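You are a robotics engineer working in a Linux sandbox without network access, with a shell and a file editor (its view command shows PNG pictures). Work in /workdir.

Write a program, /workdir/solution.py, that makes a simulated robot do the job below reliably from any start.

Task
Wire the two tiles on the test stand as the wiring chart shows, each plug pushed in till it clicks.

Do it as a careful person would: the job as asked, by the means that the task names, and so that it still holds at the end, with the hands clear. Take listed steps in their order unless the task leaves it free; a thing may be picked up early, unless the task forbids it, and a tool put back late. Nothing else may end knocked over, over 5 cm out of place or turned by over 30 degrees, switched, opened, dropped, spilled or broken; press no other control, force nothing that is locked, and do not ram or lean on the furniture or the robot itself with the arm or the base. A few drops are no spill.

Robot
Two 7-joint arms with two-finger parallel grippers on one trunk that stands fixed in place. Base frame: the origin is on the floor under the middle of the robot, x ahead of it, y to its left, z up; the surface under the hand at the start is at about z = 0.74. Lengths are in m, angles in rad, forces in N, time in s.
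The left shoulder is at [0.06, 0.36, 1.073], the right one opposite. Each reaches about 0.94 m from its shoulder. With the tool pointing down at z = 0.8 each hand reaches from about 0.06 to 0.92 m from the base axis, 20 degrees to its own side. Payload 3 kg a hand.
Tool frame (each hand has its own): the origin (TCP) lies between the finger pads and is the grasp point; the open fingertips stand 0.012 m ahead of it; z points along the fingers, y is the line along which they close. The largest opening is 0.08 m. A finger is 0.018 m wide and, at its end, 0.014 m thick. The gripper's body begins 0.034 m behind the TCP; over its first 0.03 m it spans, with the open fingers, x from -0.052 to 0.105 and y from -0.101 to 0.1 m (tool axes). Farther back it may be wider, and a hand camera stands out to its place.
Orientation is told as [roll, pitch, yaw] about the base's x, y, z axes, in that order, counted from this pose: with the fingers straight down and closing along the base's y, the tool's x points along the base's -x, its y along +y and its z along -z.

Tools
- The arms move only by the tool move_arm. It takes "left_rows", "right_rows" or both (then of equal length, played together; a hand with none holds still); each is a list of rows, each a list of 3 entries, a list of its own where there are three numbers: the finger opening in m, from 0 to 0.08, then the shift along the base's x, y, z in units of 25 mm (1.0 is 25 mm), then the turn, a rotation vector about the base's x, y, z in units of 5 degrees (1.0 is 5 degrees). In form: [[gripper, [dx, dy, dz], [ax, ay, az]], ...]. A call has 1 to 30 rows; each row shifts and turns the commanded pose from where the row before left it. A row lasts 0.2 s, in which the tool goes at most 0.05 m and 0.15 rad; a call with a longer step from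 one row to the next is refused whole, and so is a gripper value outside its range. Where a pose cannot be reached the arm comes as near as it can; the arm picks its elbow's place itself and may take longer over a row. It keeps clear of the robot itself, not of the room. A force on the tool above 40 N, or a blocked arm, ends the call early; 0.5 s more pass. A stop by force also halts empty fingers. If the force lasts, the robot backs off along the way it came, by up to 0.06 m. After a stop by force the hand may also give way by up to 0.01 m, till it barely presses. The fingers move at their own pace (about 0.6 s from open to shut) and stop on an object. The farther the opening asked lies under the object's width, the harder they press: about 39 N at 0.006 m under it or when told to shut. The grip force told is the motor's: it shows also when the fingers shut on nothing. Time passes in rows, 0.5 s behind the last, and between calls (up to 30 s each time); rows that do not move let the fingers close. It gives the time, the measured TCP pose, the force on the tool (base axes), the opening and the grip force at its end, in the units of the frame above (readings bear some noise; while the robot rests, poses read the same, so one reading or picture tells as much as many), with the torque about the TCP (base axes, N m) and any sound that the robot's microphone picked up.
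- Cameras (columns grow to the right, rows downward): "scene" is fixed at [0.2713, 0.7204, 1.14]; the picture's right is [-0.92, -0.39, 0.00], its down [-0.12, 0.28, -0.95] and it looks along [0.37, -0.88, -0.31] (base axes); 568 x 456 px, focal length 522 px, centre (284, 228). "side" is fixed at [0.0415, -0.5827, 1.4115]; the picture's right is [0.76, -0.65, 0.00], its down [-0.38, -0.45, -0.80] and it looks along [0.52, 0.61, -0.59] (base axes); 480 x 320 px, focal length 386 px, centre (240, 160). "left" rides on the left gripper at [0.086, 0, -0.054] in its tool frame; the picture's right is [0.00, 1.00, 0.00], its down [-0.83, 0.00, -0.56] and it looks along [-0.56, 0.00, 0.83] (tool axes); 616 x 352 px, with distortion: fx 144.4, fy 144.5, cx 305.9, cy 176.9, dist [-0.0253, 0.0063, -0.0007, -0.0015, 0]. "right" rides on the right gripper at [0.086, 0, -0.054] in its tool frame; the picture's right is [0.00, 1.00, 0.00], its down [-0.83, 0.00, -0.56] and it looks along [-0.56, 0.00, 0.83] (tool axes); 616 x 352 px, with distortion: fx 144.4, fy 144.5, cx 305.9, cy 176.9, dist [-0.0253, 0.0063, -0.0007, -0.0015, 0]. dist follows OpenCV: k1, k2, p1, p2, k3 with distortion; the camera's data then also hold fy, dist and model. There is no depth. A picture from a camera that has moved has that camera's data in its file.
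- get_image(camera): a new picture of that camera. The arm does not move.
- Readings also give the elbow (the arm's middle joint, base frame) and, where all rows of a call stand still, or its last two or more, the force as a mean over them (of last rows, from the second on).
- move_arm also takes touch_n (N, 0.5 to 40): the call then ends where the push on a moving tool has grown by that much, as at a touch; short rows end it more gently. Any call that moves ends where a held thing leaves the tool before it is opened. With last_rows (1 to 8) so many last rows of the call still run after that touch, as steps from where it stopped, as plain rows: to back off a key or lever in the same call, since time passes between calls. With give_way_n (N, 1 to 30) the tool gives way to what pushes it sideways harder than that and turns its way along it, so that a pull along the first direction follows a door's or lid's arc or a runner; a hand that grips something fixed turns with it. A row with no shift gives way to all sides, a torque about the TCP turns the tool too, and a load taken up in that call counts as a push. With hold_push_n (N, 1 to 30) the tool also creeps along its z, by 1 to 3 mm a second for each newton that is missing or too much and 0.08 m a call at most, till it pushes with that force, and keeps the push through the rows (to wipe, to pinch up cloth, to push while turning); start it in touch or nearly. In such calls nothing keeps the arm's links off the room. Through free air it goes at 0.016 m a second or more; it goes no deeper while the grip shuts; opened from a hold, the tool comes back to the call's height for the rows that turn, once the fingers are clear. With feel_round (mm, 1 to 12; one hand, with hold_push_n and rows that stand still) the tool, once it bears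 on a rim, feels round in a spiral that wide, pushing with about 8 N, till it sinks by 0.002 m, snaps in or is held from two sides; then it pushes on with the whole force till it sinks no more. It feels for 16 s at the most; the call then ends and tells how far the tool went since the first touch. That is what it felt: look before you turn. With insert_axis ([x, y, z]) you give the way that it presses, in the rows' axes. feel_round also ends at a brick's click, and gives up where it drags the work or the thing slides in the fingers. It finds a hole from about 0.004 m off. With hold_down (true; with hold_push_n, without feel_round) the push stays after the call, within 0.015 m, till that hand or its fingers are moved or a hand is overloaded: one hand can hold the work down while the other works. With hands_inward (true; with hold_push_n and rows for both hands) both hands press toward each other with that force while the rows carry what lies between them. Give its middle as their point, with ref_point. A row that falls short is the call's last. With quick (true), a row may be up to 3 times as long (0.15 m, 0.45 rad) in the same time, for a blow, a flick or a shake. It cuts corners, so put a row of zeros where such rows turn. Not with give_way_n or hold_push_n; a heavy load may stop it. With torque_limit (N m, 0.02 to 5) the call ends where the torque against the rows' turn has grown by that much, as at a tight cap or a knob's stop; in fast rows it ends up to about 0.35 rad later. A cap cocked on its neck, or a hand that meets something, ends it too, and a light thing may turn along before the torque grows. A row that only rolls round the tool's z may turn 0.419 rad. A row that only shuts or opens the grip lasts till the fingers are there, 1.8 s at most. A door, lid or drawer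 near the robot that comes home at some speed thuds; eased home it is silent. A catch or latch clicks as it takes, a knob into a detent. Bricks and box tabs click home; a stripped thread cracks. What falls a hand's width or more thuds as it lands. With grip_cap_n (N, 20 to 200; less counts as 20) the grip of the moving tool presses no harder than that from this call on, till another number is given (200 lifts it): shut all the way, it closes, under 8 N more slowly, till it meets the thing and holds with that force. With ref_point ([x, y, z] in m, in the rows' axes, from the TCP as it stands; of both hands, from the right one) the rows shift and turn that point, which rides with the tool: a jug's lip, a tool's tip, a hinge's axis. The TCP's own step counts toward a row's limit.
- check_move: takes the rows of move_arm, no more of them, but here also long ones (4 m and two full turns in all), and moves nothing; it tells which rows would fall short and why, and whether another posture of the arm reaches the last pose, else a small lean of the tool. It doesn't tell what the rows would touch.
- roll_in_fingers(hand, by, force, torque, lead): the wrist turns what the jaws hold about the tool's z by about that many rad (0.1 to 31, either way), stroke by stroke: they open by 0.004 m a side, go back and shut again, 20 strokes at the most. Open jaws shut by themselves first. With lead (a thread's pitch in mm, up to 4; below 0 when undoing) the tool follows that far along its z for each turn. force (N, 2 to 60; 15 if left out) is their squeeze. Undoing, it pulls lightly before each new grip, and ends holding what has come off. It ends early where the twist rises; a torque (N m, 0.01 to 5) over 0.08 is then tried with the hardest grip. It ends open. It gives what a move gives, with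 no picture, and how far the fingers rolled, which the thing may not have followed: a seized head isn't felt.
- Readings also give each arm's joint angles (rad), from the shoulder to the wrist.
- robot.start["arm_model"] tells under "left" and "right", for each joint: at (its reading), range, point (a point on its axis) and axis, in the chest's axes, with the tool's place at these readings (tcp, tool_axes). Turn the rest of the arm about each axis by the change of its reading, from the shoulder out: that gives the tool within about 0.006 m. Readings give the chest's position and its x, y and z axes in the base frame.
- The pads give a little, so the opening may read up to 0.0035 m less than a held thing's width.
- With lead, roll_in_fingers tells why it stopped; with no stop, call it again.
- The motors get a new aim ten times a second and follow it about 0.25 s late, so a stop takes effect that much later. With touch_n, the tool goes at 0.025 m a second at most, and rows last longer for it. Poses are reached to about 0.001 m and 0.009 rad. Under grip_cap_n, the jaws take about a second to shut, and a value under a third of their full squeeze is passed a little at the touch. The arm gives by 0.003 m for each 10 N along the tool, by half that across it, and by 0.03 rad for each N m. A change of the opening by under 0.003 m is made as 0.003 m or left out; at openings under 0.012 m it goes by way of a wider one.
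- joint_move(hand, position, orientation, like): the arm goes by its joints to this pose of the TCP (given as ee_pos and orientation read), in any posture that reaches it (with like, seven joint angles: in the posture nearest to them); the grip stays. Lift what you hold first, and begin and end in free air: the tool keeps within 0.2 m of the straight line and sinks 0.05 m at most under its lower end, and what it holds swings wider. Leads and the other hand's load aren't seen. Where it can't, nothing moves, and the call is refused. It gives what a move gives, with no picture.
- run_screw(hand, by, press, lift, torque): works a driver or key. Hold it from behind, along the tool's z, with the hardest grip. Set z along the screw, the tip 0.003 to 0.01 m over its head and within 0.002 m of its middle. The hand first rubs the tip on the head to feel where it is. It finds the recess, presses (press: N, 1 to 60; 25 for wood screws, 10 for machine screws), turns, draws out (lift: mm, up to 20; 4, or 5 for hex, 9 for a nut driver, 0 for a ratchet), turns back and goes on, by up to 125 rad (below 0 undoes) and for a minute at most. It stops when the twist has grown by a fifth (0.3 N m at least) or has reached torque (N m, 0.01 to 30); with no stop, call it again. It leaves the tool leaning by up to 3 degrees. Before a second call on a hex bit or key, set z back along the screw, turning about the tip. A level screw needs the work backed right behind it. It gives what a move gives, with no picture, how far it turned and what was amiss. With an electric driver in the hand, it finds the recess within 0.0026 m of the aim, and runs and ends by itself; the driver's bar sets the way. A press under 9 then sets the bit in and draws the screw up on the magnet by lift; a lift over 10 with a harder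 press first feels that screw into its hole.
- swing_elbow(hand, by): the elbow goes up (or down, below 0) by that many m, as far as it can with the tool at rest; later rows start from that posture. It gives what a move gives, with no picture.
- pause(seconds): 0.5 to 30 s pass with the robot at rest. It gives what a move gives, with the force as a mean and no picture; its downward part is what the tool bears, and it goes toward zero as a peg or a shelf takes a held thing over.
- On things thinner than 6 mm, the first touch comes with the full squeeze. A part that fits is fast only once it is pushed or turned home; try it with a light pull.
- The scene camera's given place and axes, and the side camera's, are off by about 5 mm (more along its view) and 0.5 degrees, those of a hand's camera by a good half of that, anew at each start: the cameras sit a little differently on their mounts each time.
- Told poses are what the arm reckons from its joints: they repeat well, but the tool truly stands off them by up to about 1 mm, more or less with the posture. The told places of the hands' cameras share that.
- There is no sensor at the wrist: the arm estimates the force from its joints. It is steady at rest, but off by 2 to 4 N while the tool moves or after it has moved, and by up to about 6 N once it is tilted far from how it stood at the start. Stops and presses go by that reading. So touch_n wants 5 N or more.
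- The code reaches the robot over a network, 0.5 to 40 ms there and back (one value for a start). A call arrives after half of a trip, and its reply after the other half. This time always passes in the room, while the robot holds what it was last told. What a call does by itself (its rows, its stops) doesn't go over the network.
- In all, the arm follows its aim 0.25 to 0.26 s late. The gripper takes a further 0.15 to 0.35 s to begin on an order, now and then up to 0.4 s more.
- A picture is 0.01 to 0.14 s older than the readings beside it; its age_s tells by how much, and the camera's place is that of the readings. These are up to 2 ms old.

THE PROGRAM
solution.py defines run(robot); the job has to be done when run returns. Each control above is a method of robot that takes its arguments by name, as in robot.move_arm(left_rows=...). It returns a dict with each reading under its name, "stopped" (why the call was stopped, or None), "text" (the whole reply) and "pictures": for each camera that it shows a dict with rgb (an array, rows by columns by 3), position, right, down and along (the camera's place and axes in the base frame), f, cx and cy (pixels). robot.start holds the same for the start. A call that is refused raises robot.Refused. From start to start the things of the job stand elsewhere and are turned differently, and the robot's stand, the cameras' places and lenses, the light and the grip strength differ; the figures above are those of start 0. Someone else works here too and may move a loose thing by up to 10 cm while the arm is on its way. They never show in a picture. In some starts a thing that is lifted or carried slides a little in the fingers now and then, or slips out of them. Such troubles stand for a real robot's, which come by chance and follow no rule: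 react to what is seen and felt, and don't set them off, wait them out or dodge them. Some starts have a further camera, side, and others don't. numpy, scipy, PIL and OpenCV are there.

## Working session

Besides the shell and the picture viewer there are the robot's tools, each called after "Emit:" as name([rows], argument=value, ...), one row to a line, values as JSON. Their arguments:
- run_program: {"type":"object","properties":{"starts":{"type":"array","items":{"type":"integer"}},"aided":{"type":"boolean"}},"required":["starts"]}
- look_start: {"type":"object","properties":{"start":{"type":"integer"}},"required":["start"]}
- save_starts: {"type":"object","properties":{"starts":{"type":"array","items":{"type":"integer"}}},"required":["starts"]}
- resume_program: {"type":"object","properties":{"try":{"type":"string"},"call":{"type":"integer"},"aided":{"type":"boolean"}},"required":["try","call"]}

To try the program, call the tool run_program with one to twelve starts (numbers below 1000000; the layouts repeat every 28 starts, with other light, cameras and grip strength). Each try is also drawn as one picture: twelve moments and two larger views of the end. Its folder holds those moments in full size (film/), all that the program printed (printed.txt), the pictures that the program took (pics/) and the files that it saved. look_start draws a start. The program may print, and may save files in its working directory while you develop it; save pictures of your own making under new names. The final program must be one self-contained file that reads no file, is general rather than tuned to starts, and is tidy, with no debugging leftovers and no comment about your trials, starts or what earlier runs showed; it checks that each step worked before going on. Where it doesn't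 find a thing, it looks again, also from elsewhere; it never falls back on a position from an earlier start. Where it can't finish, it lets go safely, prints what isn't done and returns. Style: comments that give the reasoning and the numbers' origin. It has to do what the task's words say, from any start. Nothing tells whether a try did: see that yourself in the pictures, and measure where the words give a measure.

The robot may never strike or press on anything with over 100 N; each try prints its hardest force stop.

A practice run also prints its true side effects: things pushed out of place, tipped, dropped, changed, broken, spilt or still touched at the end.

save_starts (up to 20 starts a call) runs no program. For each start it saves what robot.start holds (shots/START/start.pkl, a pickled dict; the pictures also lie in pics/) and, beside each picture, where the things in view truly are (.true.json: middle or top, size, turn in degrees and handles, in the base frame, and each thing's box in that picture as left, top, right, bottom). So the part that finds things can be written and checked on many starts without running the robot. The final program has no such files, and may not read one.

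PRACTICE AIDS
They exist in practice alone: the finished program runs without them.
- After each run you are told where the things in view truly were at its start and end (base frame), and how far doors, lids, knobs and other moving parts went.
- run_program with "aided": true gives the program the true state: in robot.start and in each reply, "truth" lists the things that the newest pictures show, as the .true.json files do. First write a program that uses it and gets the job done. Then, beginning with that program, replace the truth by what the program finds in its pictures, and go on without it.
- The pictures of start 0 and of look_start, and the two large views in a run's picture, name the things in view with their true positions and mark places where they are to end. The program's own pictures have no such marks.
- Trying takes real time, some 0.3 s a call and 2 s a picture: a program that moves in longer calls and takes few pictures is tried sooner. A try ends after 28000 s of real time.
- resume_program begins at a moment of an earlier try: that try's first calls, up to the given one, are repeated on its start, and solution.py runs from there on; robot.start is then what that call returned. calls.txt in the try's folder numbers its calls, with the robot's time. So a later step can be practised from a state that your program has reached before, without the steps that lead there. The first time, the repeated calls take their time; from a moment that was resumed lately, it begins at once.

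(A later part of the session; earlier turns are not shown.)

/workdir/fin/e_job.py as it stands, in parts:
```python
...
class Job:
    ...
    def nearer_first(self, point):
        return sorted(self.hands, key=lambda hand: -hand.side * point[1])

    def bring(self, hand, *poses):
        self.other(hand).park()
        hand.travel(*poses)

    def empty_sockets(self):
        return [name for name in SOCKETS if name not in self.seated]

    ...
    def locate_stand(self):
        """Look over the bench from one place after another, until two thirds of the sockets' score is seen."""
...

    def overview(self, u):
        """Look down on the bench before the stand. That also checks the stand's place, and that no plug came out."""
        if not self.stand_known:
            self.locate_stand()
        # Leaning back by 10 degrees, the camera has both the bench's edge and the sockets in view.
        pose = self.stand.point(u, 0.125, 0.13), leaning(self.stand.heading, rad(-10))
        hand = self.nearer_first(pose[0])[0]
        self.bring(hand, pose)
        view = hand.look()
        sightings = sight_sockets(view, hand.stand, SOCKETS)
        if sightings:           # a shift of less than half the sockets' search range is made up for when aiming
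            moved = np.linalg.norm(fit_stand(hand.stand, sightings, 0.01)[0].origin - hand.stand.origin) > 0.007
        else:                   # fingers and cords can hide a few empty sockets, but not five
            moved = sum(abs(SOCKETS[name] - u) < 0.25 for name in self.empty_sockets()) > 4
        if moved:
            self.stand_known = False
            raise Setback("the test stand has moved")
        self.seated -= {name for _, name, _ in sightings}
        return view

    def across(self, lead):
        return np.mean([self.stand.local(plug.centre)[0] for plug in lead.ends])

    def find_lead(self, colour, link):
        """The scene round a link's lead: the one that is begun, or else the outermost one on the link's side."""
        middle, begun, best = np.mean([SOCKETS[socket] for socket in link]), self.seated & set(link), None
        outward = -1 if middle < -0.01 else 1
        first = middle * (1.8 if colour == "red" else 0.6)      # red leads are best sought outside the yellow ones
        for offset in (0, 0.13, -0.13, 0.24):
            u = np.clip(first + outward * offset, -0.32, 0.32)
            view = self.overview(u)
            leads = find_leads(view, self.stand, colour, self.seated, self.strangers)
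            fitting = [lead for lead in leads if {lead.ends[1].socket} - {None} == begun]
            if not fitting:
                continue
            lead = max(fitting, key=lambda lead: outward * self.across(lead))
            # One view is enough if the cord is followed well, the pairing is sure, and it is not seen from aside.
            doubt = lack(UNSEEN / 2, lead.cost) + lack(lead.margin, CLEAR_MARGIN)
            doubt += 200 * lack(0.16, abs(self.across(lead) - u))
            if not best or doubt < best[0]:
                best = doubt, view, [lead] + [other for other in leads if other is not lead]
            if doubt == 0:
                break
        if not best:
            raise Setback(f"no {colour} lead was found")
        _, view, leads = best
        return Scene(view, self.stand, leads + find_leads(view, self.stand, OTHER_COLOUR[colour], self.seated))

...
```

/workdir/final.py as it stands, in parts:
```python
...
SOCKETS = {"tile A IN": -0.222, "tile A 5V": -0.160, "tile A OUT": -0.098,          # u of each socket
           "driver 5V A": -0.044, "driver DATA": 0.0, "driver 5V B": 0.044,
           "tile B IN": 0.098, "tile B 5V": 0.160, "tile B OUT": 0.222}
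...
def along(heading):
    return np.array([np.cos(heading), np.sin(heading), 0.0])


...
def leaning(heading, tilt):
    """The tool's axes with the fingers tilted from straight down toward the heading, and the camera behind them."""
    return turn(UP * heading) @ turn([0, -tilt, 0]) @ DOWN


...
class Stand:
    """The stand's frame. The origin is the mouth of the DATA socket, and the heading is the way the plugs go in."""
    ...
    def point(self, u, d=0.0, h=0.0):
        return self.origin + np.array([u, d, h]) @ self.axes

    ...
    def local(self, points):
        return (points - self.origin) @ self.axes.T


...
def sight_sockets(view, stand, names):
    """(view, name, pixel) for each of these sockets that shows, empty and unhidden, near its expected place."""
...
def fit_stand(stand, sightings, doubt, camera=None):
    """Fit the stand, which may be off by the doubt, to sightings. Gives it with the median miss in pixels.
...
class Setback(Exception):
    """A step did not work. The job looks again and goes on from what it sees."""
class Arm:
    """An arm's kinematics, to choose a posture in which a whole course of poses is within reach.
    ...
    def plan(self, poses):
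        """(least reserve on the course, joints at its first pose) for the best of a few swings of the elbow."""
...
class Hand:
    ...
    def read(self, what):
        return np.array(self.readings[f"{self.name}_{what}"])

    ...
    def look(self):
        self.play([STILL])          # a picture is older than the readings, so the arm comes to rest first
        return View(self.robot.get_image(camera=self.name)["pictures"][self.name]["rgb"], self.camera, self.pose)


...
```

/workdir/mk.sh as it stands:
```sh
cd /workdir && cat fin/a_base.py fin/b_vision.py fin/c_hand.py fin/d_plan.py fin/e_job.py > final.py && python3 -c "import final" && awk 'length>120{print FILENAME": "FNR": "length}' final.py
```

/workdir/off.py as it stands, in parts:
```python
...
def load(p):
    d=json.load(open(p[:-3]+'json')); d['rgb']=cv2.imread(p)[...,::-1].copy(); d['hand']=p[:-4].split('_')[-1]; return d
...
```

```bash
cd /workdir; cat > d2.py <<'E'
import pickle,json,glob,numpy as np,final as F
np.set_printoptions(precision=2,suppress=True,linewidth=200)
for s in range(28):
    S=pickle.load(open(f'shots/{s}/start.pkl','rb')); T=[t for f in glob.glob(f'shots/{s}/pics/*.true.json') for t in json.load(open(f))['things']]
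    t=[t for t in T if t['name']=='tile test stand'][0]; h=np.radians(t['yaw']+90)
    st=F.Stand(np.r_[t['centre'][:2],0.802]-F.along(h)*0.042,h)
    far=max(st.local(np.array(t['corners']))[:,1].max() for t in T if t['name'].endswith('lead'))
    A={n:F.Arm(S,n) for n in('left','right')}; out=[]
    for u in (-0.32,-0.18,-0.06,0,0.06,0.18,0.32):
        pose=st.point(u,0.21,0.13),F.leaning(h,np.radians(-10))
        out.append(A['left' if pose[0][1]>=0 else 'right'].plan([pose])[0])
    print(s,st.origin[:2],round(t['yaw']+90),'far %.3f'%far,np.array(out), 'minx %.3f'%min(np.array(t['corners'])[:,0].min() for t in T if t['name'].endswith('lead')))
E
OMP_NUM_THREADS=1 python3 d2.py
```

```text
0 [ 0.69 -0.05] -7 far 0.336 [0.15 0.15 0.15 0.15 0.15 0.15 0.15] minx 0.377
1 [ 0.7  -0.01] 7 far 0.298 [0.15 0.15 0.15 0.15 0.15 0.15 0.15] minx 0.405
2 [0.64 0.04] 5 far 0.281 [0.15 0.15 0.15 0.15 0.15 0.15 0.15] minx 0.360Traceback (most recent call last):
  File "/workdir/d2.py", line 5, in <module>
    t=[t for t in T if t['name']=='tile test stand'][0]; h=np.radians(t['yaw']+90)
      ~~~~~~~~~~~~~~~~~~~~~~~~~~~~~~~~~~~~~~~~~~~~~~^^^
IndexError: list index out of range
```

```bash
cd /workdir; sed -i "s/^    t=\[t for t in T if t\['name'\]=='tile test stand'\]\[0\]/    if not any(t['name']=='tile test stand' for t in T): T=[t for n,k,r in pickle.load(open(sorted(glob.glob(f'runs\/01[789]_start{s}'))[-1]+'\/log.pkl','rb'))[:12] if n=='get_image' for t in r['truth']]\n&/" d2.py; OMP_NUM_THREADS=1 python3 d2.py
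```

```text
0 [ 0.69 -0.05] -7 far 0.336 [0.15 0.15 0.15 0.15 0.15 0.15 0.15] minx 0.377
1 [ 0.7  -0.01] 7 far 0.298 [0.15 0.15 0.15 0.15 0.15 0.15 0.15] minx 0.405
2 [0.64 0.04] 5 far 0.281 [0.15 0.15 0.15 0.15 0.15 0.15 0.15] minx 0.360
3 [ 0.77 -0.06] -1 far 0.280 [0.15 0.15 0.15 0.15 0.15 0.15 0.12] minx 0.492Traceback (most recent call last):
  File "/workdir/d2.py", line 5, in <module>
    if not any(t['name']=='tile test stand' for t in T): T=[t for n,k,r in pickle.load(open(sorted(glob.glob(f'runs/01[789]_start{s}'))[-1]+'/log.pkl','rb'))[:12] if n=='get_image' for t in r['truth']]
                                                                                            ~~~~~~~~~~~~~~~~~~~~~~~~~~~~~~~~~~~~~~~~~~~^^^^
IndexError: list index out of range
```

```bash
cd /workdir; sed -i "s/01\[789\]_start/01?_start/" d2.py; OMP_NUM_THREADS=1 python3 d2.py
```

```text
0 [ 0.69 -0.05] -7 far 0.336 [0.15 0.15 0.15 0.15 0.15 0.15 0.15] minx 0.377
1 [ 0.7  -0.01] 7 far 0.298 [0.15 0.15 0.15 0.15 0.15 0.15 0.15] minx 0.405
2 [0.64 0.04] 5 far 0.281 [0.15 0.15 0.15 0.15 0.15 0.15 0.15] minx 0.360
3 [ 0.77 -0.06] -1 far 0.280 [0.15 0.15 0.15 0.15 0.15 0.15 0.12] minx 0.492
4 [ 0.8  -0.05] 1 far 0.290 [0.15 0.15 0.15 0.15 0.15 0.15 0.13] minx 0.510
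5 [ 0.71 -0.08] -1 far 0.292 [0.15 0.15 0.15 0.15 0.15 0.15 0.12] minx 0.418
6 [0.74 0.07] -5 far 0.264 [0.12 0.15 0.15 0.15 0.15 0.15 0.15] minx 0.480
7 [ 0.64 -0.07] 1 far 0.295 [0.15 0.15 0.15 0.15 0.15 0.15 0.12] minx 0.340
8 [ 0.71 -0.07] -1 far 0.326 [0.15 0.15 0.15 0.15 0.15 0.15 0.12] minx 0.386
9 [ 0.75 -0.01] 5 far 0.300 [0.15 0.15 0.15 0.15 0.15 0.15 0.15] minx 0.472
10 [0.76 0.06] 5 far 0.244 [0.15 0.15 0.15 0.15 0.15 0.15 0.15] minx 0.492
11 [0.74 0.01] 3 far 0.298 [0.15 0.15 0.15 0.15 0.15 0.15 0.15] minx 0.456
12 [0.79 0.05] 1 far 0.294 [0.15 0.15 0.15 0.15 0.15 0.15 0.15] minx 0.491
13 [ 0.74 -0.13] 7 far 0.325 [0.15 0.15 0.15 0.15 0.15 0.15 0.1 ] minx 0.434
14 [0.67 0.07] 1 far 0.233 [0.12 0.15 0.15 0.15 0.15 0.15 0.15] minx 0.432
15 [0.74 0.06] 6 far 0.275 [0.15 0.15 0.15 0.15 0.15 0.15 0.15] minx 0.449
16 [ 0.77 -0.02] 0 far 0.299 [0.15 0.15 0.15 0.15 0.15 0.15 0.15] minx 0.469
17 [0.73 0.02] 1 far 0.287 [0.15 0.15 0.15 0.15 0.15 0.15 0.15] minx 0.439
18 [0.74 0.02] -5 far 0.325 [0.15 0.15 0.15 0.15 0.15 0.15 0.15] minx 0.399
19 [0.73 0.01] 2 far 0.306 [0.15 0.15 0.15 0.15 0.15 0.15 0.15] minx 0.435
20 [ 0.7  -0.03] -2 far 0.343 [0.15 0.15 0.15 0.15 0.15 0.15 0.15] minx 0.368
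21 [0.66 0.03] -3 far 0.280 [0.15 0.15 0.15 0.15 0.15 0.15 0.15] minx 0.366
22 [ 0.75 -0.03] 0 far 0.326 [0.15 0.15 0.15 0.15 0.15 0.15 0.15] minx 0.428
23 [ 0.73 -0.01] 4 far 0.240 [0.15 0.15 0.15 0.15 0.15 0.15 0.15] minx 0.471
24 [ 0.75 -0.1 ] -1 far 0.307 [0.15 0.15 0.15 0.15 0.15 0.15 0.12] minx 0.437
25 [ 0.79 -0.03] 4 far 0.255 [0.15 0.15 0.15 0.15 0.15 0.15 0.15] minx 0.512
26 [0.75 0.07] -5 far 0.296 [0.12 0.15 0.15 0.15 0.15 0.15 0.15] minx 0.461
27 [0.75 0.07] 0 far 0.335 [0.12 0.15 0.15 0.15 0.15 0.15 0.15] minx 0.415
```

```bash
cd /workdir; python3 - <<'E'
p='fin/e_job.py'; s=open(p).read()
a=s.index("    def overview(self, u):"); b=s.index("    def across(self, lead):")
s=s[:a]+'''    def overview(self, u, back=0.0):
        """Look down on the bench before the stand, from the usual distance or from so much farther back."""
        if not self.stand_known:
            self.locate_stand()
        # Leaning back by 10 degrees, the camera sees from the sockets to 0.34 m before them.
        pose = self.stand.point(u, 0.135 + back, 0.13), leaning(self.stand.heading, rad(-10))
        hand = self.nearer_first(pose[0])[0]
        self.bring(hand, pose)
        view = hand.look()
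        if not back:            # from farther away the sockets are too small to judge by
            self.check_stand(view, hand.stand, u)
        return view

    def check_stand(self, view, stand, u):
        """Check by the empty sockets that the stand is still in its place, and that no plug has come out."""
        sightings = sight_sockets(view, stand, SOCKETS)
        if sightings:           # a shift of less than half the sockets' search range is made up for when aiming
            moved = np.linalg.norm(fit_stand(stand, sightings, 0.01)[0].origin - stand.origin) > 0.007
        else:                   # fingers and cords can hide a few empty sockets, but not five
            moved = sum(abs(SOCKETS[name] - u) < 0.25 for name in self.empty_sockets()) > 4
        if moved:
            self.stand_known = False
            raise Setback("the test stand has moved")
        self.seated -= {name for _, name, _ in sightings}

'''+s[b:]
s=s.replace('''        for offset in (0, 0.13, -0.13, 0.24):
            u = np.clip(first + outward * offset, -0.32, 0.32)
            view = self.overview(u)
''','''        # A cord is lost where it leaves the picture, so further views are taken from the sides and from farther back.
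        for offset, back in ((0, 0), (0.13, 0), (0, 0.09), (-0.13, 0), (0.24, 0.09), (-0.24, 0.09)):
            u = np.clip(first + outward * offset, -0.32, 0.32)
            view = self.overview(u, back)
''')
open(p,'w').write(s)
E
sh mk.sh; cp final.py solution.py
```

```text
(no output)
```

```bash
cd /workdir; sed 's/for offset, back in ((0, 0), (0.13, 0), (0, 0.09),/for offset, back in ((0, 0.09), (0, 0), (0.13, 0),/' final.py > solution.py; diff final.py solution.py
```

```text
1062c1062
<         for offset, back in ((0, 0), (0.13, 0), (0, 0.09), (-0.13, 0), (0.24, 0.09), (-0.24, 0.09)):
---
>         for offset, back in ((0, 0.09), (0, 0), (0.13, 0), (-0.13, 0), (0.24, 0.09), (-0.24, 0.09)):
```

Emit:
run_program(starts=[28,7], aided=true)

```text
start 28: the program ran to its end; ended at 537 s after 380 calls; force stops 0; side effects: none; picture: runs/021_start28/film.png
truly, at the start (base frame, m): power lead middle [0.429, 0.149, 0.743]; power plug middle [0.491, 0.235, 0.747], turned -63.0 degrees; power plug middle [0.535, 0.149, 0.747], turned -63.0 degrees; data lead middle [0.515, 0.081, 0.743]; data plug middle [0.609, 0.141, 0.747], turned -88.0 degrees; data plug middle [0.612, 0.045, 0.747], turned -88.0 degrees; data lead middle [0.504, -0.097, 0.743]; data plug middle [0.604, -0.056, 0.747], turned -94.0 degrees; data plug middle [0.597, -0.152, 0.747], turned -94.0 degrees; power lead middle [0.516, -0.362, 0.743]; power plug middle [0.585, -0.282, 0.747], turned -68.0 degrees; power plug middle [0.621, -0.371, 0.747], turned -68.0 degrees; tile test stand middle [0.731, -0.058, 0.801], turned -97.0 degrees; thumb nut middle [0.59, 0.418, 0.747], turned -90.0 degrees; thumb nut middle [0.52, 0.418, 0.747], turned -90.0 degrees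; buzzer middle [0.59, 0.48, 0.753], turned -90.0 degrees
truly, at the end (base frame, m): power lead middle [0.609, 0.051, 0.788]; power plug middle [0.679, -0.006, 0.802], turned -100.0 degrees; power plug middle [0.693, 0.107, 0.802], turned -95.0 degrees; data lead middle [0.612, 0.067, 0.785]; data plug middle [0.704, 0.169, 0.802], turned -95.0 degrees; data plug middle [0.676, -0.05, 0.802], turned -99.0 degrees; data lead middle [0.592, -0.04, 0.785]; data plug middle [0.688, 0.046, 0.802], turned -96.0 degrees; data plug middle [0.663, -0.147, 0.802], turned -98.0 degrees; power lead middle [0.589, -0.127, 0.784]; power plug middle [0.654, -0.208, 0.802], turned -99.0 degrees; power plug middle [0.669, -0.094, 0.802], turned -97.0 degrees; thumb nut middle [0.52, 0.418, 0.747], turned -90.0 degrees; controller card middle [0.518, 0.48, 0.747], turned -90.0 degrees; buzzer middle [0.59, 0.48, 0.753], turned -90.0 degrees; thumb nut middle [0.59, 0.418, 0.747], turned -90.0 degrees
All four leads clicked home.

start 7: the program ran to its end; ended at 536 s after 369 calls; force stops 0; side effects: none; picture: runs/021_start7/film.png
truly, at the start (base frame, m): power lead middle [0.387, 0.152, 0.743]; power plug middle [0.467, 0.221, 0.747], turned -76.0 degrees; power plug middle [0.491, 0.129, 0.747], turned -76.0 degrees; data lead middle [0.468, -0.006, 0.743]; data plug middle [0.563, 0.044, 0.747], turned -88.0 degrees; data plug middle [0.565, -0.051, 0.747], turned -88.0 degrees; data lead middle [0.44, -0.143, 0.743]; data plug middle [0.541, -0.106, 0.747], turned -96.0 degrees; data plug middle [0.531, -0.201, 0.747], turned -96.0 degrees; power lead middle [0.441, -0.315, 0.743]; power plug middle [0.547, -0.315, 0.747], turned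 -117.0 degrees; power plug middle [0.504, -0.4, 0.747], turned -117.0 degrees; tile test stand middle [0.681, -0.067, 0.801], turned -89.0 degrees; wiring chart middle [0.866, -0.089, 0.898], turned -88.0 degrees
truly, at the end (base frame, m): power lead middle [0.544, 0.026, 0.789]; power plug middle [0.623, -0.024, 0.802], turned -91.0 degrees; power plug middle [0.62, 0.09, 0.802], turned -86.0 degrees; data lead middle [0.545, 0.04, 0.785]; data plug middle [0.621, 0.153, 0.802], turned -87.0 degrees; data plug middle [0.626, -0.068, 0.802], turned -90.0 degrees; data lead middle [0.541, -0.07, 0.786]; data plug middle [0.624, 0.029, 0.802], turned -87.0 degrees; data plug middle [0.628, -0.166, 0.802], turned -90.0 degrees; power lead middle [0.551, -0.157, 0.785]; power plug middle [0.627, -0.228, 0.802], turned -90.0 degrees; power plug middle [0.625, -0.112, 0.802], turned -89.0 degrees; controller card middle [0.468, 0.43, 0.747], turned -90.0 degrees; buzzer middle [0.54, 0.43, 0.753], turned -90.0 degrees; thumb nut middle [0.47, 0.368, 0.747], turned -90.0 degrees; red dot matrix block middle [0.468, 0.495, 0.747], turned -80.0 degrees
All four leads clicked home.
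```

```bash
cd /workdir; cp final.py solution.py
```

```text
(no output)
```

Emit:
run_program(starts=[32,33,34,35,36,37,38,39,40,41,42,43])

```text
start 32: the program ran to its end; ended at 611 s after 401 calls; force stops 0; side effects: none; picture: runs/022_start32/film.png
truly, at the start (base frame, m): power lead middle [0.694, 0.325, 0.743]; power plug middle [0.8, 0.329, 0.747], turned -115.0 degrees; power plug middle [0.76, 0.242, 0.747], turned -115.0 degrees; data lead middle [0.622, 0.031, 0.743]; data plug middle [0.711, 0.071, 0.747], turned -83.0 degrees; data plug middle [0.722, -0.025, 0.747], turned -83.0 degrees; data lead middle [0.551, -0.069, 0.743]; data plug middle [0.649, -0.025, 0.747], turned -92.0 degrees; data plug middle [0.645, -0.121, 0.747], turned -92.0 degrees; power lead middle [0.571, -0.229, 0.743]; power plug middle [0.674, -0.205, 0.747], turned -104.0 degrees; power plug middle [0.652, -0.298, 0.747], turned -104.0 degrees; thumb nut middle [0.62, 0.418, 0.747], turned -90.0 degrees; thumb nut middle [0.69, 0.418, 0.747], turned -90.0 degrees
truly, at the end (base frame, m): power lead middle [0.749, 0.02, 0.801]; power plug middle [0.783, -0.005, 0.802], turned -85.0 degrees; power plug middle [0.78, 0.111, 0.802], turned -88.0 degrees; data lead middle [0.707, 0.069, 0.783]; data plug middle [0.782, 0.173, 0.802], turned -87.0 degrees; data plug middle [0.786, -0.048, 0.802], turned -91.0 degrees; data lead middle [0.701, -0.049, 0.783]; data plug middle [0.783, 0.049, 0.802], turned -88.0 degrees; data plug middle [0.787, -0.146, 0.802], turned -90.0 degrees; power lead middle [0.708, -0.139, 0.788]; power plug middle [0.786, -0.208, 0.802], turned -91.0 degrees; power plug middle [0.785, -0.093, 0.802],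 turned -88.0 degrees; thumb nut middle [0.62, 0.418, 0.747], turned -90.0 degrees; controller card middle [0.618, 0.48, 0.747], turned -90.0 degrees; sign surround middle [0.53, 0.585, 0.752], turned -90.0 degrees; red dot matrix block middle [0.618, 0.545, 0.747], turned -80.0 degrees
All four leads clicked home.

start 33: the program ran to its end; ended at 545 s after 368 calls; force stops 0; side effects: none; picture: runs/022_start33/film.png
truly, at the start (base frame, m): power lead middle [0.614, 0.253, 0.743]; power plug middle [0.712, 0.293, 0.747], turned -95.0 degrees; power plug middle [0.704, 0.197, 0.747], turned -95.0 degrees; data lead middle [0.497, 0.021, 0.743]; data plug middle [0.599, 0.056, 0.747], turned -97.0 degrees; data plug middle [0.587, -0.039, 0.747], turned -97.0 degrees; data lead middle [0.527, -0.16, 0.743]; data plug middle [0.604, -0.086, 0.747], turned -72.0 degrees; data plug middle [0.633, -0.177, 0.747], turned -72.0 degrees; power lead middle [0.461, -0.295, 0.743]; power plug middle [0.562, -0.264, 0.747], turned -100.0 degrees; power plug middle [0.545, -0.359, 0.747], turned -100.0 degrees; thumb nut middle [0.59, 0.368, 0.747], turned -90.0 degrees; thumb nut middle [0.52, 0.368, 0.747], turned -90.0 degrees; tile test stand middle [0.756, -0.078, 0.801], turned -91.0 degrees; buzzer middle [0.59, 0.43, 0.753], turned -90.0 degrees
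truly, at the end (base frame, m): power lead middle [0.622, 0.032, 0.79]; power plug middle [0.699, -0.032, 0.802], turned -93.0 degrees; power plug middle [0.702, 0.082, 0.802], turned -89.0 degrees; data lead middle [0.626, 0.035, 0.784]; data plug middle [0.706, 0.144, 0.802], turned -90.0 degrees; data plug middle [0.701, -0.076, 0.802], turned -93.0 degrees; data lead middle [0.616, -0.075, 0.786]; data plug middle [0.703, 0.02, 0.802], turned -89.0 degrees; data plug middle [0.699, -0.174, 0.802], turned -92.0 degrees; power lead middle [0.62, -0.165, 0.785]; power plug middle [0.695, -0.236, 0.802], turned -93.0 degrees; power plug middle [0.698, -0.121, 0.803], turned -92.0 degrees; controller card middle [0.518, 0.43, 0.747], turned -90.0 degrees; thumb nut middle [0.52, 0.368, 0.747], turned -90.0 degrees; red dot matrix block middle [0.518, 0.495, 0.747], turned -80.0 degrees; buzzer middle [0.59, 0.43, 0.753], turned -90.0 degrees
All four leads clicked home.

start 34: the program ran to its end; ended at 571 s after 386 calls; force stops 1, the hardest at 40 N; side effects: none; picture: runs/022_start34/film.png
truly, at the start (base frame, m): power lead middle [0.539, 0.267, 0.743]; power plug middle [0.608, 0.348, 0.747], turned -67.0 degrees; power plug middle [0.645, 0.259, 0.747], turned -67.0 degrees; data lead middle [0.57, 0.005, 0.744]; data plug middle [0.672, 0.039, 0.747], turned -97.0 degrees; data plug middle [0.66, -0.056, 0.747], turned -98.0 degrees; data lead middle [0.569, -0.065, 0.743]; data plug middle [0.665, -0.017, 0.747], turned -90.0 degrees; data plug middle [0.665, -0.113, 0.747], turned -90.0 degrees; power lead middle [0.524, -0.259, 0.743]; power plug middle [0.61, -0.196, 0.747], turned -81.0 degrees; power plug middle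 [0.626, -0.291, 0.747], turned -81.0 degrees; tile test stand middle [0.777, 0.069, 0.801], turned -95.0 degrees; thumb nut middle [0.57, 0.468, 0.747], turned -90.0 degrees; thumb nut middle [0.64, 0.468, 0.747], turned -90.0 degrees
truly, at the end (base frame, m): power lead middle [0.65, 0.175, 0.786]; power plug middle [0.723, 0.118, 0.802], turned -97.0 degrees; power plug middle [0.732, 0.232, 0.801], turned -92.0 degrees; data lead middle [0.661, 0.191, 0.783]; data plug middle [0.722, 0.074, 0.802], turned -96.0 degrees; data plug middle [0.739, 0.294, 0.802], turned -93.0 degrees; data lead middle [0.649, 0.082, 0.779]; data plug middle [0.714, -0.024, 0.802], turned -96.0 degrees; data plug middle [0.73, 0.17, 0.802], turned -94.0 degrees; power lead middle [0.64, -0.007, 0.781]; power plug middle [0.707, -0.086, 0.802], turned -96.0 degrees; power plug middle [0.716, 0.03, 0.801], turned -94.0 degrees; thumb nut middle [0.57, 0.468, 0.747], turned -90.0 degrees; controller card middle [0.568, 0.53, 0.747], turned -90.0 degrees; thumb nut middle [0.64, 0.468, 0.747], turned -90.0 degrees; buzzer middle [0.64, 0.53, 0.753], turned -90.0 degrees
All four leads clicked home.

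start 35: the program ran to its end; ended at 542 s after 368 calls; force stops 1, the hardest at 40 N; side effects: none; picture: runs/022_start35/film.png
truly, at the start (base frame, m): power lead middle [0.387, 0.152, 0.743]; power plug middle [0.467, 0.222, 0.747], turned -76.0 degrees; power plug middle [0.491, 0.129, 0.747], turned -76.0 degrees; data lead middle [0.468, -0.006, 0.743]; data plug middle [0.563, 0.045, 0.747], turned -88.0 degrees; data plug middle [0.566, -0.051, 0.747], turned -88.0 degrees; data lead middle [0.44, -0.143, 0.743]; data plug middle [0.541, -0.106, 0.747], turned -96.0 degrees; data plug middle [0.531, -0.201, 0.747], turned -96.0 degrees; power lead middle [0.441, -0.315, 0.743]; power plug middle [0.547, -0.314, 0.747], turned -117.0 degrees; power plug middle [0.504, -0.4, 0.747], turned -117.0 degrees; thumb nut middle [0.54, 0.368, 0.747], turned -90.0 degrees; tile test stand middle [0.681, -0.067, 0.801], turned -89.0 degrees; buzzer middle [0.54, 0.43, 0.753], turned -90.0 degrees; thumb nut middle [0.47, 0.368, 0.747], turned -90.0 degrees
truly, at the end (base frame, m): power lead middle [0.544, 0.023, 0.79]; power plug middle [0.622, -0.024, 0.802], turned -91.0 degrees; power plug middle [0.62, 0.091, 0.802], turned -86.0 degrees; data lead middle [0.545, 0.041, 0.785]; data plug middle [0.621, 0.153, 0.802], turned -87.0 degrees; data plug middle [0.625, -0.068, 0.802], turned -91.0 degrees; data lead middle [0.541, -0.071, 0.785]; data plug middle [0.624, 0.029, 0.802], turned -87.0 degrees; data plug middle [0.628, -0.166, 0.802], turned -90.0 degrees; power lead middle [0.551, -0.158, 0.783]; power plug middle [0.627, -0.228, 0.802], turned -90.0 degrees; power plug middle [0.625, -0.112, 0.802], turned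 -88.0 degrees; controller card middle [0.468, 0.43, 0.747], turned -90.0 degrees; buzzer middle [0.54, 0.43, 0.753], turned -90.0 degrees; thumb nut middle [0.47, 0.368, 0.747], turned -90.0 degrees; red dot matrix block middle [0.468, 0.495, 0.747], turned -80.0 degrees
All four leads clicked home.

start 36: the program ran to its end; ended at 565 s after 383 calls; force stops 0; side effects: none; picture: runs/022_start36/film.png
truly, at the start (base frame, m): power lead middle [0.426, 0.21, 0.743]; power plug middle [0.526, 0.247, 0.747], turned -97.0 degrees; power plug middle [0.515, 0.152, 0.747], turned -97.0 degrees; data lead middle [0.563, 0.066, 0.743]; data plug middle [0.657, 0.116, 0.747], turned -88.0 degrees; data plug middle [0.66, 0.02, 0.747], turned -88.0 degrees; data lead middle [0.539, -0.078, 0.743]; data plug middle [0.647, -0.08, 0.747], turned -118.0 degrees; data plug middle [0.602, -0.166, 0.747], turned -118.0 degrees; power lead middle [0.478, -0.265, 0.743]; power plug middle [0.573, -0.217, 0.747], turned -90.0 degrees; power plug middle [0.573, -0.313, 0.747], turned -90.0 degrees; tile test stand middle [0.75, -0.071, 0.801], turned -91.0 degrees; thumb nut middle [0.59, 0.418, 0.747], turned -90.0 degrees; wiring chart middle [0.924, -0.029, 0.898], turned -90.0 degrees; thumb nut middle [0.52, 0.418, 0.747], turned -90.0 degrees
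truly, at the end (base frame, m): power lead middle [0.618, 0.027, 0.789]; power plug middle [0.694, -0.025, 0.802], turned -93.0 degrees; power plug middle [0.697, 0.09, 0.802], turned -90.0 degrees; data lead middle [0.619, 0.044, 0.785]; data plug middle [0.7, 0.152, 0.802], turned -89.0 degrees; data plug middle [0.695, -0.069, 0.802], turned -93.0 degrees; data lead middle [0.611, -0.066, 0.784]; data plug middle [0.697, 0.028, 0.802], turned -91.0 degrees; data plug middle [0.692, -0.167, 0.802], turned -93.0 degrees; power lead middle [0.613, -0.157, 0.788]; power plug middle [0.689, -0.229, 0.802], turned -93.0 degrees; power plug middle [0.691, -0.113, 0.802], turned -91.0 degrees; thumb nut middle [0.52, 0.418, 0.747], turned -90.0 degrees; controller card middle [0.518, 0.48, 0.747], turned -90.0 degrees; buzzer middle [0.59, 0.48, 0.753], turned -90.0 degrees; thumb nut middle [0.59, 0.418, 0.747], turned -90.0 degrees
All four leads clicked home.

start 37: the program ran to its end; ended at 532 s after 371 calls; force stops 0; side effects: none; picture: runs/022_start37/film.png
truly, at the start (base frame, m): power lead middle [0.522, 0.281, 0.743]; power plug middle [0.628, 0.28, 0.747], turned -118.0 degrees; power plug middle [0.584, 0.195, 0.747], turned -117.0 degrees; data lead middle [0.574, 0.082, 0.743]; data plug middle [0.661, 0.145, 0.747], turned -81.0 degrees; data plug middle [0.676, 0.05, 0.747], turned -81.0 degrees; data lead middle [0.545, -0.126, 0.743]; data plug middle [0.619, -0.048, 0.747], turned -70.0 degrees; data plug middle [0.652, -0.138, 0.747], turned -70.0 degrees; power lead middle [0.519, -0.233, 0.743]; power plug middle [0.621, -0.206, 0.747], turned -102.0 degrees; power plug middle [0.601, -0.3, 0.747], turned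 -102.0 degrees; tile test stand middle [0.794, -0.005, 0.801], turned -85.0 degrees; thumb nut middle [0.64, 0.468, 0.747], turned -90.0 degrees; thumb nut middle [0.57, 0.468, 0.747], turned -90.0 degrees
truly, at the end (base frame, m): power lead middle [0.651, 0.085, 0.789]; power plug middle [0.734, 0.035, 0.802], turned -87.0 degrees; power plug middle [0.725, 0.149, 0.802], turned -84.0 degrees; data lead middle [0.652, 0.096, 0.785]; data plug middle [0.721, 0.211, 0.802], turned -83.0 degrees; data plug middle [0.739, -0.009, 0.802], turned -88.0 degrees; data lead middle [0.655, -0.017, 0.785]; data plug middle [0.731, 0.088, 0.802], turned -83.0 degrees; data plug middle [0.748, -0.107, 0.802], turned -86.0 degrees; power lead middle [0.67, -0.101, 0.787]; power plug middle [0.75, -0.168, 0.801], turned -87.0 degrees; power plug middle [0.741, -0.054, 0.802], turned -85.0 degrees; thumb nut middle [0.57, 0.468, 0.747], turned -90.0 degrees; controller card middle [0.568, 0.53, 0.747], turned -90.0 degrees; thumb nut middle [0.64, 0.468, 0.747], turned -90.0 degrees; buzzer middle [0.64, 0.53, 0.753], turned -90.0 degrees
All four leads clicked home.

start 38: the program ran to its end; ended at 555 s after 389 calls; force stops 0; side effects: none; picture: runs/022_start38/film.png
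truly, at the start (base frame, m): power lead middle [0.542, 0.248, 0.743]; power plug middle [0.612, 0.328, 0.747], turned -68.0 degrees; power plug middle [0.648, 0.239, 0.747], turned -68.0 degrees; data lead middle [0.556, 0.086, 0.743]; data plug middle [0.644, 0.148, 0.747], turned -81.0 degrees; data plug middle [0.659, 0.054, 0.747], turned -81.0 degrees; data lead middle [0.575, -0.096, 0.743]; data plug middle [0.67, -0.047, 0.747], turned -89.0 degrees; data plug middle [0.672, -0.143, 0.747], turned -89.0 degrees; power lead middle [0.634, -0.297, 0.743]; power plug middle [0.727, -0.245, 0.747], turned -88.0 degrees; power plug middle [0.731, -0.341, 0.747], turned -88.0 degrees; thumb nut middle [0.64, 0.468, 0.747], turned -90.0 degrees; thumb nut middle [0.57, 0.468, 0.747], turned -90.0 degrees; buzzer middle [0.64, 0.53, 0.753], turned -90.0 degrees; controller card middle [0.568, 0.53, 0.747], turned -90.0 degrees
truly, at the end (base frame, m): power lead middle [0.652, 0.146, 0.79]; power plug middle [0.736, 0.098, 0.802], turned -87.0 degrees; power plug middle [0.725, 0.212, 0.802], turned -82.0 degrees; data lead middle [0.653, 0.156, 0.785]; data plug middle [0.721, 0.274, 0.802], turned -82.0 degrees; data plug middle [0.742, 0.054, 0.802], turned -87.0 degrees; data lead middle [0.67, 0.051, 0.778]; data plug middle [0.751, -0.043, 0.802], turned -87.0 degrees; data plug middle [0.733, 0.151, 0.802], turned -84.0 degrees; power lead middle [0.673, -0.042, 0.783]; power plug middle [0.754, -0.105, 0.801], turned -86.0 degrees; power plug middle [0.744, 0.01, 0.802], turned -84.0 degrees; thumb nut middle [0.57, 0.468, 0.747], turned -90.0 degrees; controller card middle [0.568, 0.53, 0.747], turned -90.0 degrees; thumb nut middle [0.64, 0.468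, 0.747], turned -90.0 degrees; buzzer middle [0.64, 0.53, 0.753], turned -90.0 degrees
All four leads clicked home.

start 39: the program ran to its end; ended at 734 s after 509 calls; force stops 3, the hardest at 43 N; side effects: none; picture: runs/022_start39/film.png
truly, at the start (base frame, m): power lead middle [0.581, 0.353, 0.743]; power plug middle [0.687, 0.35, 0.747], turned -118.0 degrees; power plug middle [0.642, 0.266, 0.747], turned -118.0 degrees; data lead middle [0.519, 0.102, 0.743]; data plug middle [0.627, 0.101, 0.747], turned -117.0 degrees; data plug middle [0.583, 0.015, 0.747], turned -117.0 degrees; data lead middle [0.578, -0.045, 0.743]; data plug middle [0.69, -0.038, 0.747], turned -118.0 degrees; data plug middle [0.645, -0.123, 0.747], turned -118.0 degrees; power lead middle [0.509, -0.178, 0.743]; power plug middle [0.614, -0.194, 0.747], turned -126.0 degrees; power plug middle [0.558, -0.272, 0.747], turned -126.0 degrees; thumb nut middle [0.57, 0.468, 0.747], turned -90.0 degrees; thumb nut middle [0.64, 0.468, 0.747], turned -90.0 degrees; controller card middle [0.568, 0.53, 0.747], turned -90.0 degrees
truly, at the end (base frame, m): power lead middle [0.695, 0.078, 0.8]; power plug middle [0.727, 0.056, 0.802], turned -89.0 degrees; power plug middle [0.721, 0.171, 0.802], turned -86.0 degrees; data lead middle [0.648, 0.118, 0.784]; data plug middle [0.721, 0.233, 0.802], turned -85.0 degrees; data plug middle [0.731, 0.012, 0.802], turned -89.0 degrees; data lead middle [0.648, 0.003, 0.785]; data plug middle [0.727, 0.109, 0.802], turned -87.0 degrees; data plug middle [0.736, -0.086, 0.802], turned -89.0 degrees; power lead middle [0.659, -0.079, 0.783]; power plug middle [0.737, -0.148, 0.802], turned -89.0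 degrees; power plug middle [0.731, -0.032, 0.802], turned -87.0 degrees; thumb nut middle [0.57, 0.468, 0.747], turned -90.0 degrees; controller card middle [0.568, 0.53, 0.747], turned -90.0 degrees; thumb nut middle [0.64, 0.468, 0.747], turned -90.0 degrees; buzzer middle [0.64, 0.53, 0.753], turned -90.0 degrees
All four leads clicked home.

start 40: the program ran to its end; ended at 604 s after 415 calls; force stops 0; side effects: none; picture: runs/022_start40/film.png
truly, at the start (base frame, m): power lead middle [0.541, 0.116, 0.743]; power plug middle [0.609, 0.198, 0.747], turned -67.0 degrees; power plug middle [0.647, 0.11, 0.747], turned -67.0 degrees; data lead middle [0.636, 0.181, 0.743]; data plug middle [0.735, 0.223, 0.747], turned -93.0 degrees; data plug middle [0.729, 0.128, 0.747], turned -93.0 degrees; data lead middle [0.619, -0.064, 0.743]; data plug middle [0.704, 0.003, 0.747], turned -78.0 degrees; data plug middle [0.724, -0.091, 0.747], turned -78.0 degrees; power lead middle [0.706, -0.3, 0.743]; power plug middle [0.8, -0.251, 0.747], turned -89.0 degrees; power plug middle [0.802, -0.347, 0.747], turned -89.0 degrees
truly, at the end (base frame, m): power lead middle [0.678, 0.15, 0.784]; power plug middle [0.768, 0.208, 0.802], turned -89.0 degrees; power plug middle [0.771, 0.093, 0.802], turned -89.0 degrees; data lead middle [0.696, 0.159, 0.781]; data plug middle [0.77, 0.27, 0.802], turned -87.0 degrees; data plug middle [0.774, 0.049, 0.802], turned -91.0 degrees; data lead middle [0.69, 0.048, 0.783]; data plug middle [0.772, 0.146, 0.802], turned -88.0 degrees; data plug middle [0.775, -0.049, 0.802], turned -90.0 degrees; power lead middle [0.697, -0.045, 0.789]; power plug middle [0.774, -0.111, 0.802], turned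 -90.0 degrees; power plug middle [0.773, 0.005, 0.802], turned -89.0 degrees; thumb nut middle [0.62, 0.468, 0.747], turned -90.0 degrees; controller card middle [0.618, 0.53, 0.747], turned -90.0 degrees; sign surround middle [0.53, 0.635, 0.752], turned -90.0 degrees; thumb nut middle [0.69, 0.468, 0.747], turned -90.0 degrees
All four leads clicked home.

start 41: the program ran to its end; ended at 530 s after 368 calls; force stops 0; side effects: none; picture: runs/022_start41/film.png
truly, at the start (base frame, m): power lead middle [0.52, 0.184, 0.743]; power plug middle [0.619, 0.222, 0.747], turned -96.0 degrees; power plug middle [0.609, 0.126, 0.747], turned -96.0 degrees; data lead middle [0.531, 0.054, 0.743]; data plug middle [0.639, 0.05, 0.747], turned -119.0 degrees; data plug middle [0.593, -0.035, 0.747], turned -119.0 degrees; data lead middle [0.537, -0.182, 0.743]; data plug middle [0.629, -0.14, 0.747], turned -86.0 degrees; data plug middle [0.637, -0.236, 0.747], turned -85.0 degrees; power lead middle [0.474, -0.29, 0.743]; power plug middle [0.568, -0.242, 0.747], turned -90.0 degrees; power plug middle [0.569, -0.338, 0.747], turned -90.0 degrees; tile test stand middle [0.78, -0.129, 0.801], turned -83.0 degrees; thumb nut middle [0.57, 0.368, 0.747], turned -90.0 degrees; thumb nut middle [0.64, 0.368, 0.747], turned -90.0 degrees
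truly, at the end (base frame, m): power lead middle [0.633, -0.045, 0.788]; power plug middle [0.718, -0.093, 0.802], turned -84.0 degrees; power plug middle [0.703, 0.021, 0.802], turned -80.0 degrees; data lead middle [0.634, -0.035, 0.785]; data plug middle [0.698, 0.083, 0.802], turned -81.0 degrees; data plug middle [0.725, -0.136, 0.802], turned -84.0 degrees; data lead middle [0.641, -0.141, 0.785]; data plug middle [0.713, -0.04, 0.802], turned -81.0 degrees; data plug middle [0.737, -0.233, 0.802], turned -84.0 degrees; power lead middle [0.644, -0.25, 0.786]; power plug middle [0.728, -0.18, 0.802], turned -83.0 degrees; power plug middle [0.743, -0.295, 0.802], turned -83.0 degrees; controller card middle [0.568, 0.43, 0.747], turned -90.0 degrees; sign surround middle [0.48, 0.535, 0.752], turned -90.0 degrees; thumb nut middle [0.57, 0.368, 0.747], turned -90.0 degrees; red dot matrix block middle [0.568, 0.495, 0.747], turned -80.0 degrees
All four leads clicked home.

start 42: the program ran to its end; ended at 561 s after 380 calls; force stops 0; side effects: none; picture: runs/022_start42/film.png
truly, at the start (base frame, m): power lead middle [0.48, 0.23, 0.743]; power plug middle [0.558, 0.302, 0.747], turned -74.0 degrees; power plug middle [0.585, 0.21, 0.747], turned -74.0 degrees; data lead middle [0.49, 0.109, 0.743]; data plug middle [0.594, 0.138, 0.747], turned -101.0 degrees; data plug middle [0.576, 0.043, 0.747], turned -101.0 degrees; data lead middle [0.511, -0.083, 0.743]; data plug middle [0.604, -0.03, 0.747], turned -87.0 degrees; data plug middle [0.61, -0.125, 0.747], turned -87.0 degrees; power lead middle [0.558, -0.353, 0.743]; power plug middle [0.611, -0.261, 0.747], turned -57.0 degrees; power plug middle [0.664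, -0.341, 0.747], turned -57.0 degrees; tile test stand middle [0.71, 0.07, 0.801], turned -89.0 degrees; thumb nut middle [0.47, 0.468, 0.747], turned -90.0 degrees; thumb nut middle [0.54, 0.468, 0.747], turned -90.0 degrees
truly, at the end (base frame, m): power lead middle [0.571, 0.169, 0.792]; power plug middle [0.652, 0.113, 0.802], turned -90.0 degrees; power plug middle [0.649, 0.227, 0.802], turned -86.0 degrees; data lead middle [0.575, 0.178, 0.784]; data plug middle [0.65, 0.29, 0.802], turned -87.0 degrees; data plug middle [0.655, 0.069, 0.802], turned -91.0 degrees; data lead middle [0.581, 0.069, 0.781]; data plug middle [0.657, -0.029, 0.802], turned -90.0 degrees; data plug middle [0.652, 0.166, 0.802], turned -87.0 degrees; power lead middle [0.578, -0.025, 0.783]; power plug middle [0.657, -0.091, 0.802], turned -90.0 degrees; power plug middle [0.653, 0.024, 0.802], turned -89.0 degrees; thumb nut middle [0.47, 0.468, 0.747], turned -90.0 degrees; thumb nut middle [0.54, 0.468, 0.747], turned -90.0 degrees; controller card middle [0.468, 0.53, 0.747], turned -90.0 degrees; buzzer middle [0.54, 0.53, 0.753], turned -90.0 degrees
All four leads clicked home.

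start 43: the program ran to its end; ended at 608 s after 423 calls; force stops 0; side effects: none; picture: runs/022_start43/film.png
truly, at the start (base frame, m): power lead middle [0.493, 0.216, 0.743]; power plug middle [0.581, 0.275, 0.747], turned -83.0 degrees; power plug middle [0.592, 0.179, 0.747], turned -83.0 degrees; data lead middle [0.512, 0.089, 0.743]; data plug middle [0.618, 0.11, 0.747], turned -105.0 degrees; data plug middle [0.593, 0.018, 0.747], turned -105.0 degrees; data lead middle [0.57, -0.036, 0.743]; data plug middle [0.674, -0.005, 0.747], turned -93.0 degrees; data plug middle [0.657, -0.095, 0.747], turned -102.0 degrees; power lead middle [0.556, -0.144, 0.743]; power plug middle [0.662, -0.158, 0.747], turned -120.0 degrees; power plug middle [0.61, -0.235, 0.747], turned -124.0 degrees; thumb nut middle [0.57, 0.468, 0.747], turned -90.0 degrees; thumb nut middle [0.64, 0.468, 0.747], turned -90.0 degrees; controller card middle [0.568, 0.53, 0.747], turned -90.0 degrees; tile test stand middle [0.785, 0.067, 0.801], turned -84.0 degrees
truly, at the end (base frame, m): power lead middle [0.639, 0.15, 0.789]; power plug middle [0.722, 0.105, 0.802], turned -86.0 degrees; power plug middle [0.711, 0.22, 0.802], turned -82.0 degrees; data lead middle [0.64, 0.163, 0.785]; data plug middle [0.705, 0.281, 0.802], turned -82.0 degrees; data plug middle [0.73, 0.062, 0.802], turned -86.0 degrees; data lead middle [0.646, 0.052, 0.785]; data plug middle [0.718, 0.158, 0.802], turned -82.0 degrees; data plug middle [0.741, -0.036, 0.802], turned -85.0 degrees; power lead middle [0.664, -0.034, 0.785]; power plug middle [0.746, -0.098, 0.802], turned -84.0 degrees; power plug middle [0.733, 0.017, 0.801], turned -83.0 degrees; thumb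 nut middle [0.57, 0.468, 0.747], turned -90.0 degrees; controller card middle [0.568, 0.53, 0.747], turned -90.0 degrees; thumb nut middle [0.64, 0.468, 0.747], turned -90.0 degrees; buzzer middle [0.64, 0.53, 0.753], turned -90.0 degrees
All four leads clicked home.
```

```bash
cd /workdir; awk '{printf "%s:%s%s ", $1,int($2),substr($4,1,1)} NF>4{print $0}' runs/022_start39/calls.txt | cut -c1-6000; ls runs/022_start39/pics | grep png | tr '\n' ' '
```

```text
1:1j 2:4j 3:5m 4:5g 5:7j 6:7m 7:8m 8:8g 9:9m 10:10m 11:10g 12:11m 13:12m 14:12g 15:14m 16:14m 17:14g 18:16m 19:16m 20:16g 21:18m 22:18m 23:18g 24:20m 25:22j 26:24j 27:25m 28:26m 29:26g 30:27m 31:27m 32:27g 33:29m 34:30m 35:30g 36:31m 37:32m 38:32g 39:33m 40:34m 41:34g 42:35m 43:36m 44:36g 45:37m 46:39j 47:42j 48:43m 49:43g 50:48j 51:50m 52:50m 53:50g 54:54m 55:55m 56:55g 57:58m 58:59m 59:68m 60:69m 61:69g 62:70m 63:72j 64:74m 65:75m 66:76m 67:77m 68:79m 69:80m 70:80m 71:83m 72:84m 73:85m 74:86m 75:87m 76:88m 77:90m 78:91m 79:92m 80:95m 81:96m 82:96g 83:97m 84:97j 85:99m 86:99m 87:101m 88:102m 89:103m 90:104m 91:105m 92:108m 93:109m 94:110m 95:111m 96:112m 97:113m 98:114m 99:116m 100:118m 101:119m 102:122m 103:123m 104:123g 105:124m 106:125j 107:126m 108:127m 109:128m 110:130m 111:131m 112:132m 113:133m 114:136m 115:136m 116:138m 117:139m 118:140m 119:141m 120:142m 121:143m 122:144m 123:145m 124:146m 125:147m 126:147m 127:149m 128:151m 129:152m 130:152g 131:153m 132:154j 133:155m 134:156m 135:157m 136:159m 137:160m 138:161m 139:162m 140:164m 141:165m 142:167m 143:168m 144:169m 145:170m 146:171m 147:172m 148:173m 149:174m 150:175m 151:176m 152:177m 153:180m 154:180m 155:180g 156:181m 157:182j 158:183m 159:184m 160:186m 161:187m 162:188m 163:189m 164:190m 165:193m 166:194m 167:196m 168:197m 169:198m 170:200m 171:200m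 172:202m 173:205m 174:206m 175:206g 176:207m 177:208j 178:210m 179:211m 180:212m 181:214m 182:215m 183:216m 184:217m 185:220m 186:221m 187:222m 188:223m 189:224m 190:225m 191:226m 192:227m 193:228m 194:229m 195:230m 196:232m 197:234m 198:235m 199:237j 200:239m 201:240j 202:241m 203:241g 204:246j 205:248m 206:249m 207:249g 208:252m 209:253m 210:253g 211:256m 212:257m 213:267m 214:268m 215:268g 216:269m 217:271j 218:272m 219:273m 220:274m 221:276m 222:277m 223:278m 224:279m 225:282m 226:282m 227:284m 228:285m 229:286m 230:287m 231:288m 232:289m 233:290m 234:291m 235:292m 236:293m 237:294m 238:295m 239:296m 240:300j 241:301m 242:303j 243:305m 244:305g 245:310j 246:314j 247:315m 248:315m 249:315g 250:319m 251:320m 252:320g 253:323m 254:324m 255:332m 256:333m 257:333g 258:333m 259:336j 260:337m 261:338m 262:339m 263:340m 264:342m 265:343m 266:344m 267:347m 268:348m 269:349m 270:351m 271:351m 272:352m 273:353m 274:354m 275:355m 276:356m 277:358m 278:359m 279:360m 280:361m 281:362m 282:364j 283:367j 284:368m 285:368g 286:372j 287:373m 288:373m 289:373g 290:377m 291:378m 292:378g 293:381m 294:382m 295:392m 296:392m 297:392g 298:393m 299:396j 300:398m 301:398m 302:400m 303:401m 304:402m 305:404m 306:405m 307:407m 308:408m 309:409m 310:411m 311:412m 312:413m 313:413m 314:414m 315:415m 316:416m 317:418m 318:419m 319:420m 320:422m 321:424j 322:426m 323:427j 324:428m 325:428g 326:432j 327:433m 328:434m 329:434g 330:437m 331:438m 332:438g 333:441m 334:442m 335:451m 336:451m 337:451g 338:452m 339:454j 340:456m 341:456m 342:458m 343:459m 344:460m 345:462m 346:463m 347:465m 348:466m 349:467m 350:469m 351:470m 352:471m 353:472m 354:472m 355:474m 356:475m 357:475m 358:477m 359:480j 360:481m 361:483j 362:484m 363:484g 364:490j 365:491m 366:492m 367:492g 368:496m 369:496m 370:496g 371:499m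 372:500m 373:518m 374:523m 375:524m 376:526m 377:531j 378:531m 379:531g 380:534j 381:535m 382:535g 383:537j 384:538m 385:538g 386:541j 387:543m 388:543g 389:547j 390:548m 391:549m 392:549g 393:553m 394:553m 395:553g 396:556m 397:557m 398:566m 399:567m 400:567g 401:568m 402:571j 403:572m 404:573m 405:574m 406:575m 407:577m 408:578m 409:579m 410:581m 411:583m 412:584m 413:586m 414:587m 415:587m 416:588m 417:589m 418:590m 419:592m 420:594m 421:595m 422:596m 423:598m 424:602j 425:604j 426:605m 427:605g 428:609j 429:610m 430:611m 431:611g 432:614m 433:615m 434:615g 435:618m 436:619m 437:620m 438:629m 439:629m 440:629g 441:630m 442:633j 443:634m 444:635m 445:637m 446:638m 447:639m 448:640m 449:641m 450:644m 451:645m 452:646m 453:647m 454:648m 455:649m 456:650m 457:651m 458:652m 459:654m 460:655m 461:657m 462:659j 463:660m 464:662j 465:662m 466:662g 467:666j 468:667m 469:668m 470:668g 471:672m 472:672m 473:672g 474:675m 475:676m 476:691m 477:692m 478:692g 479:693m 480:695j 481:696m 482:697m 483:699m 484:700m 485:701m 486:702m 487:703m 488:706m 489:706m 490:708m 491:709m 492:710m 493:711m 494:712m 495:713m 496:714m 497:716m 498:717m 499:718m 500:719m 501:722j 502:725j 503:726m 504:726g 505:728j 506:731j 507:732m 508:732g 509:734j 
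000_left.png 000_right.png 000_scene.png 000_side.png 005_left.png 009_left.png 012_left.png 016_left.png 019_left.png 022_left.png 026_left.png 033_right.png 036_right.png 040_right.png 043_right.png 046_right.png 050_right.png 056_left.png 061_left.png 065_left.png 071_left.png 096_left.png 123_left.png 152_left.png 180_left.png 203_left.png 234_left.png 238_left.png 241_left.png 247_left.png 279_left.png 284_right.png 288_right.png 293_right.png 323_left.png 327_left.png 331_left.png 336_left.png 366_left.png 370_left.png 373_left.png 379_left.png 406_left.png 411_left.png 414_left.png 424_left.png 427_left.png 430_left.png 433_left.png 438_left.png 441_left.png 446_left.png 474_right.png 479_right.png 482_right.png 488_right.png 515_right.png 519_right.png 522_right.png 528_right.png 555_left.png 559_right.png 
```

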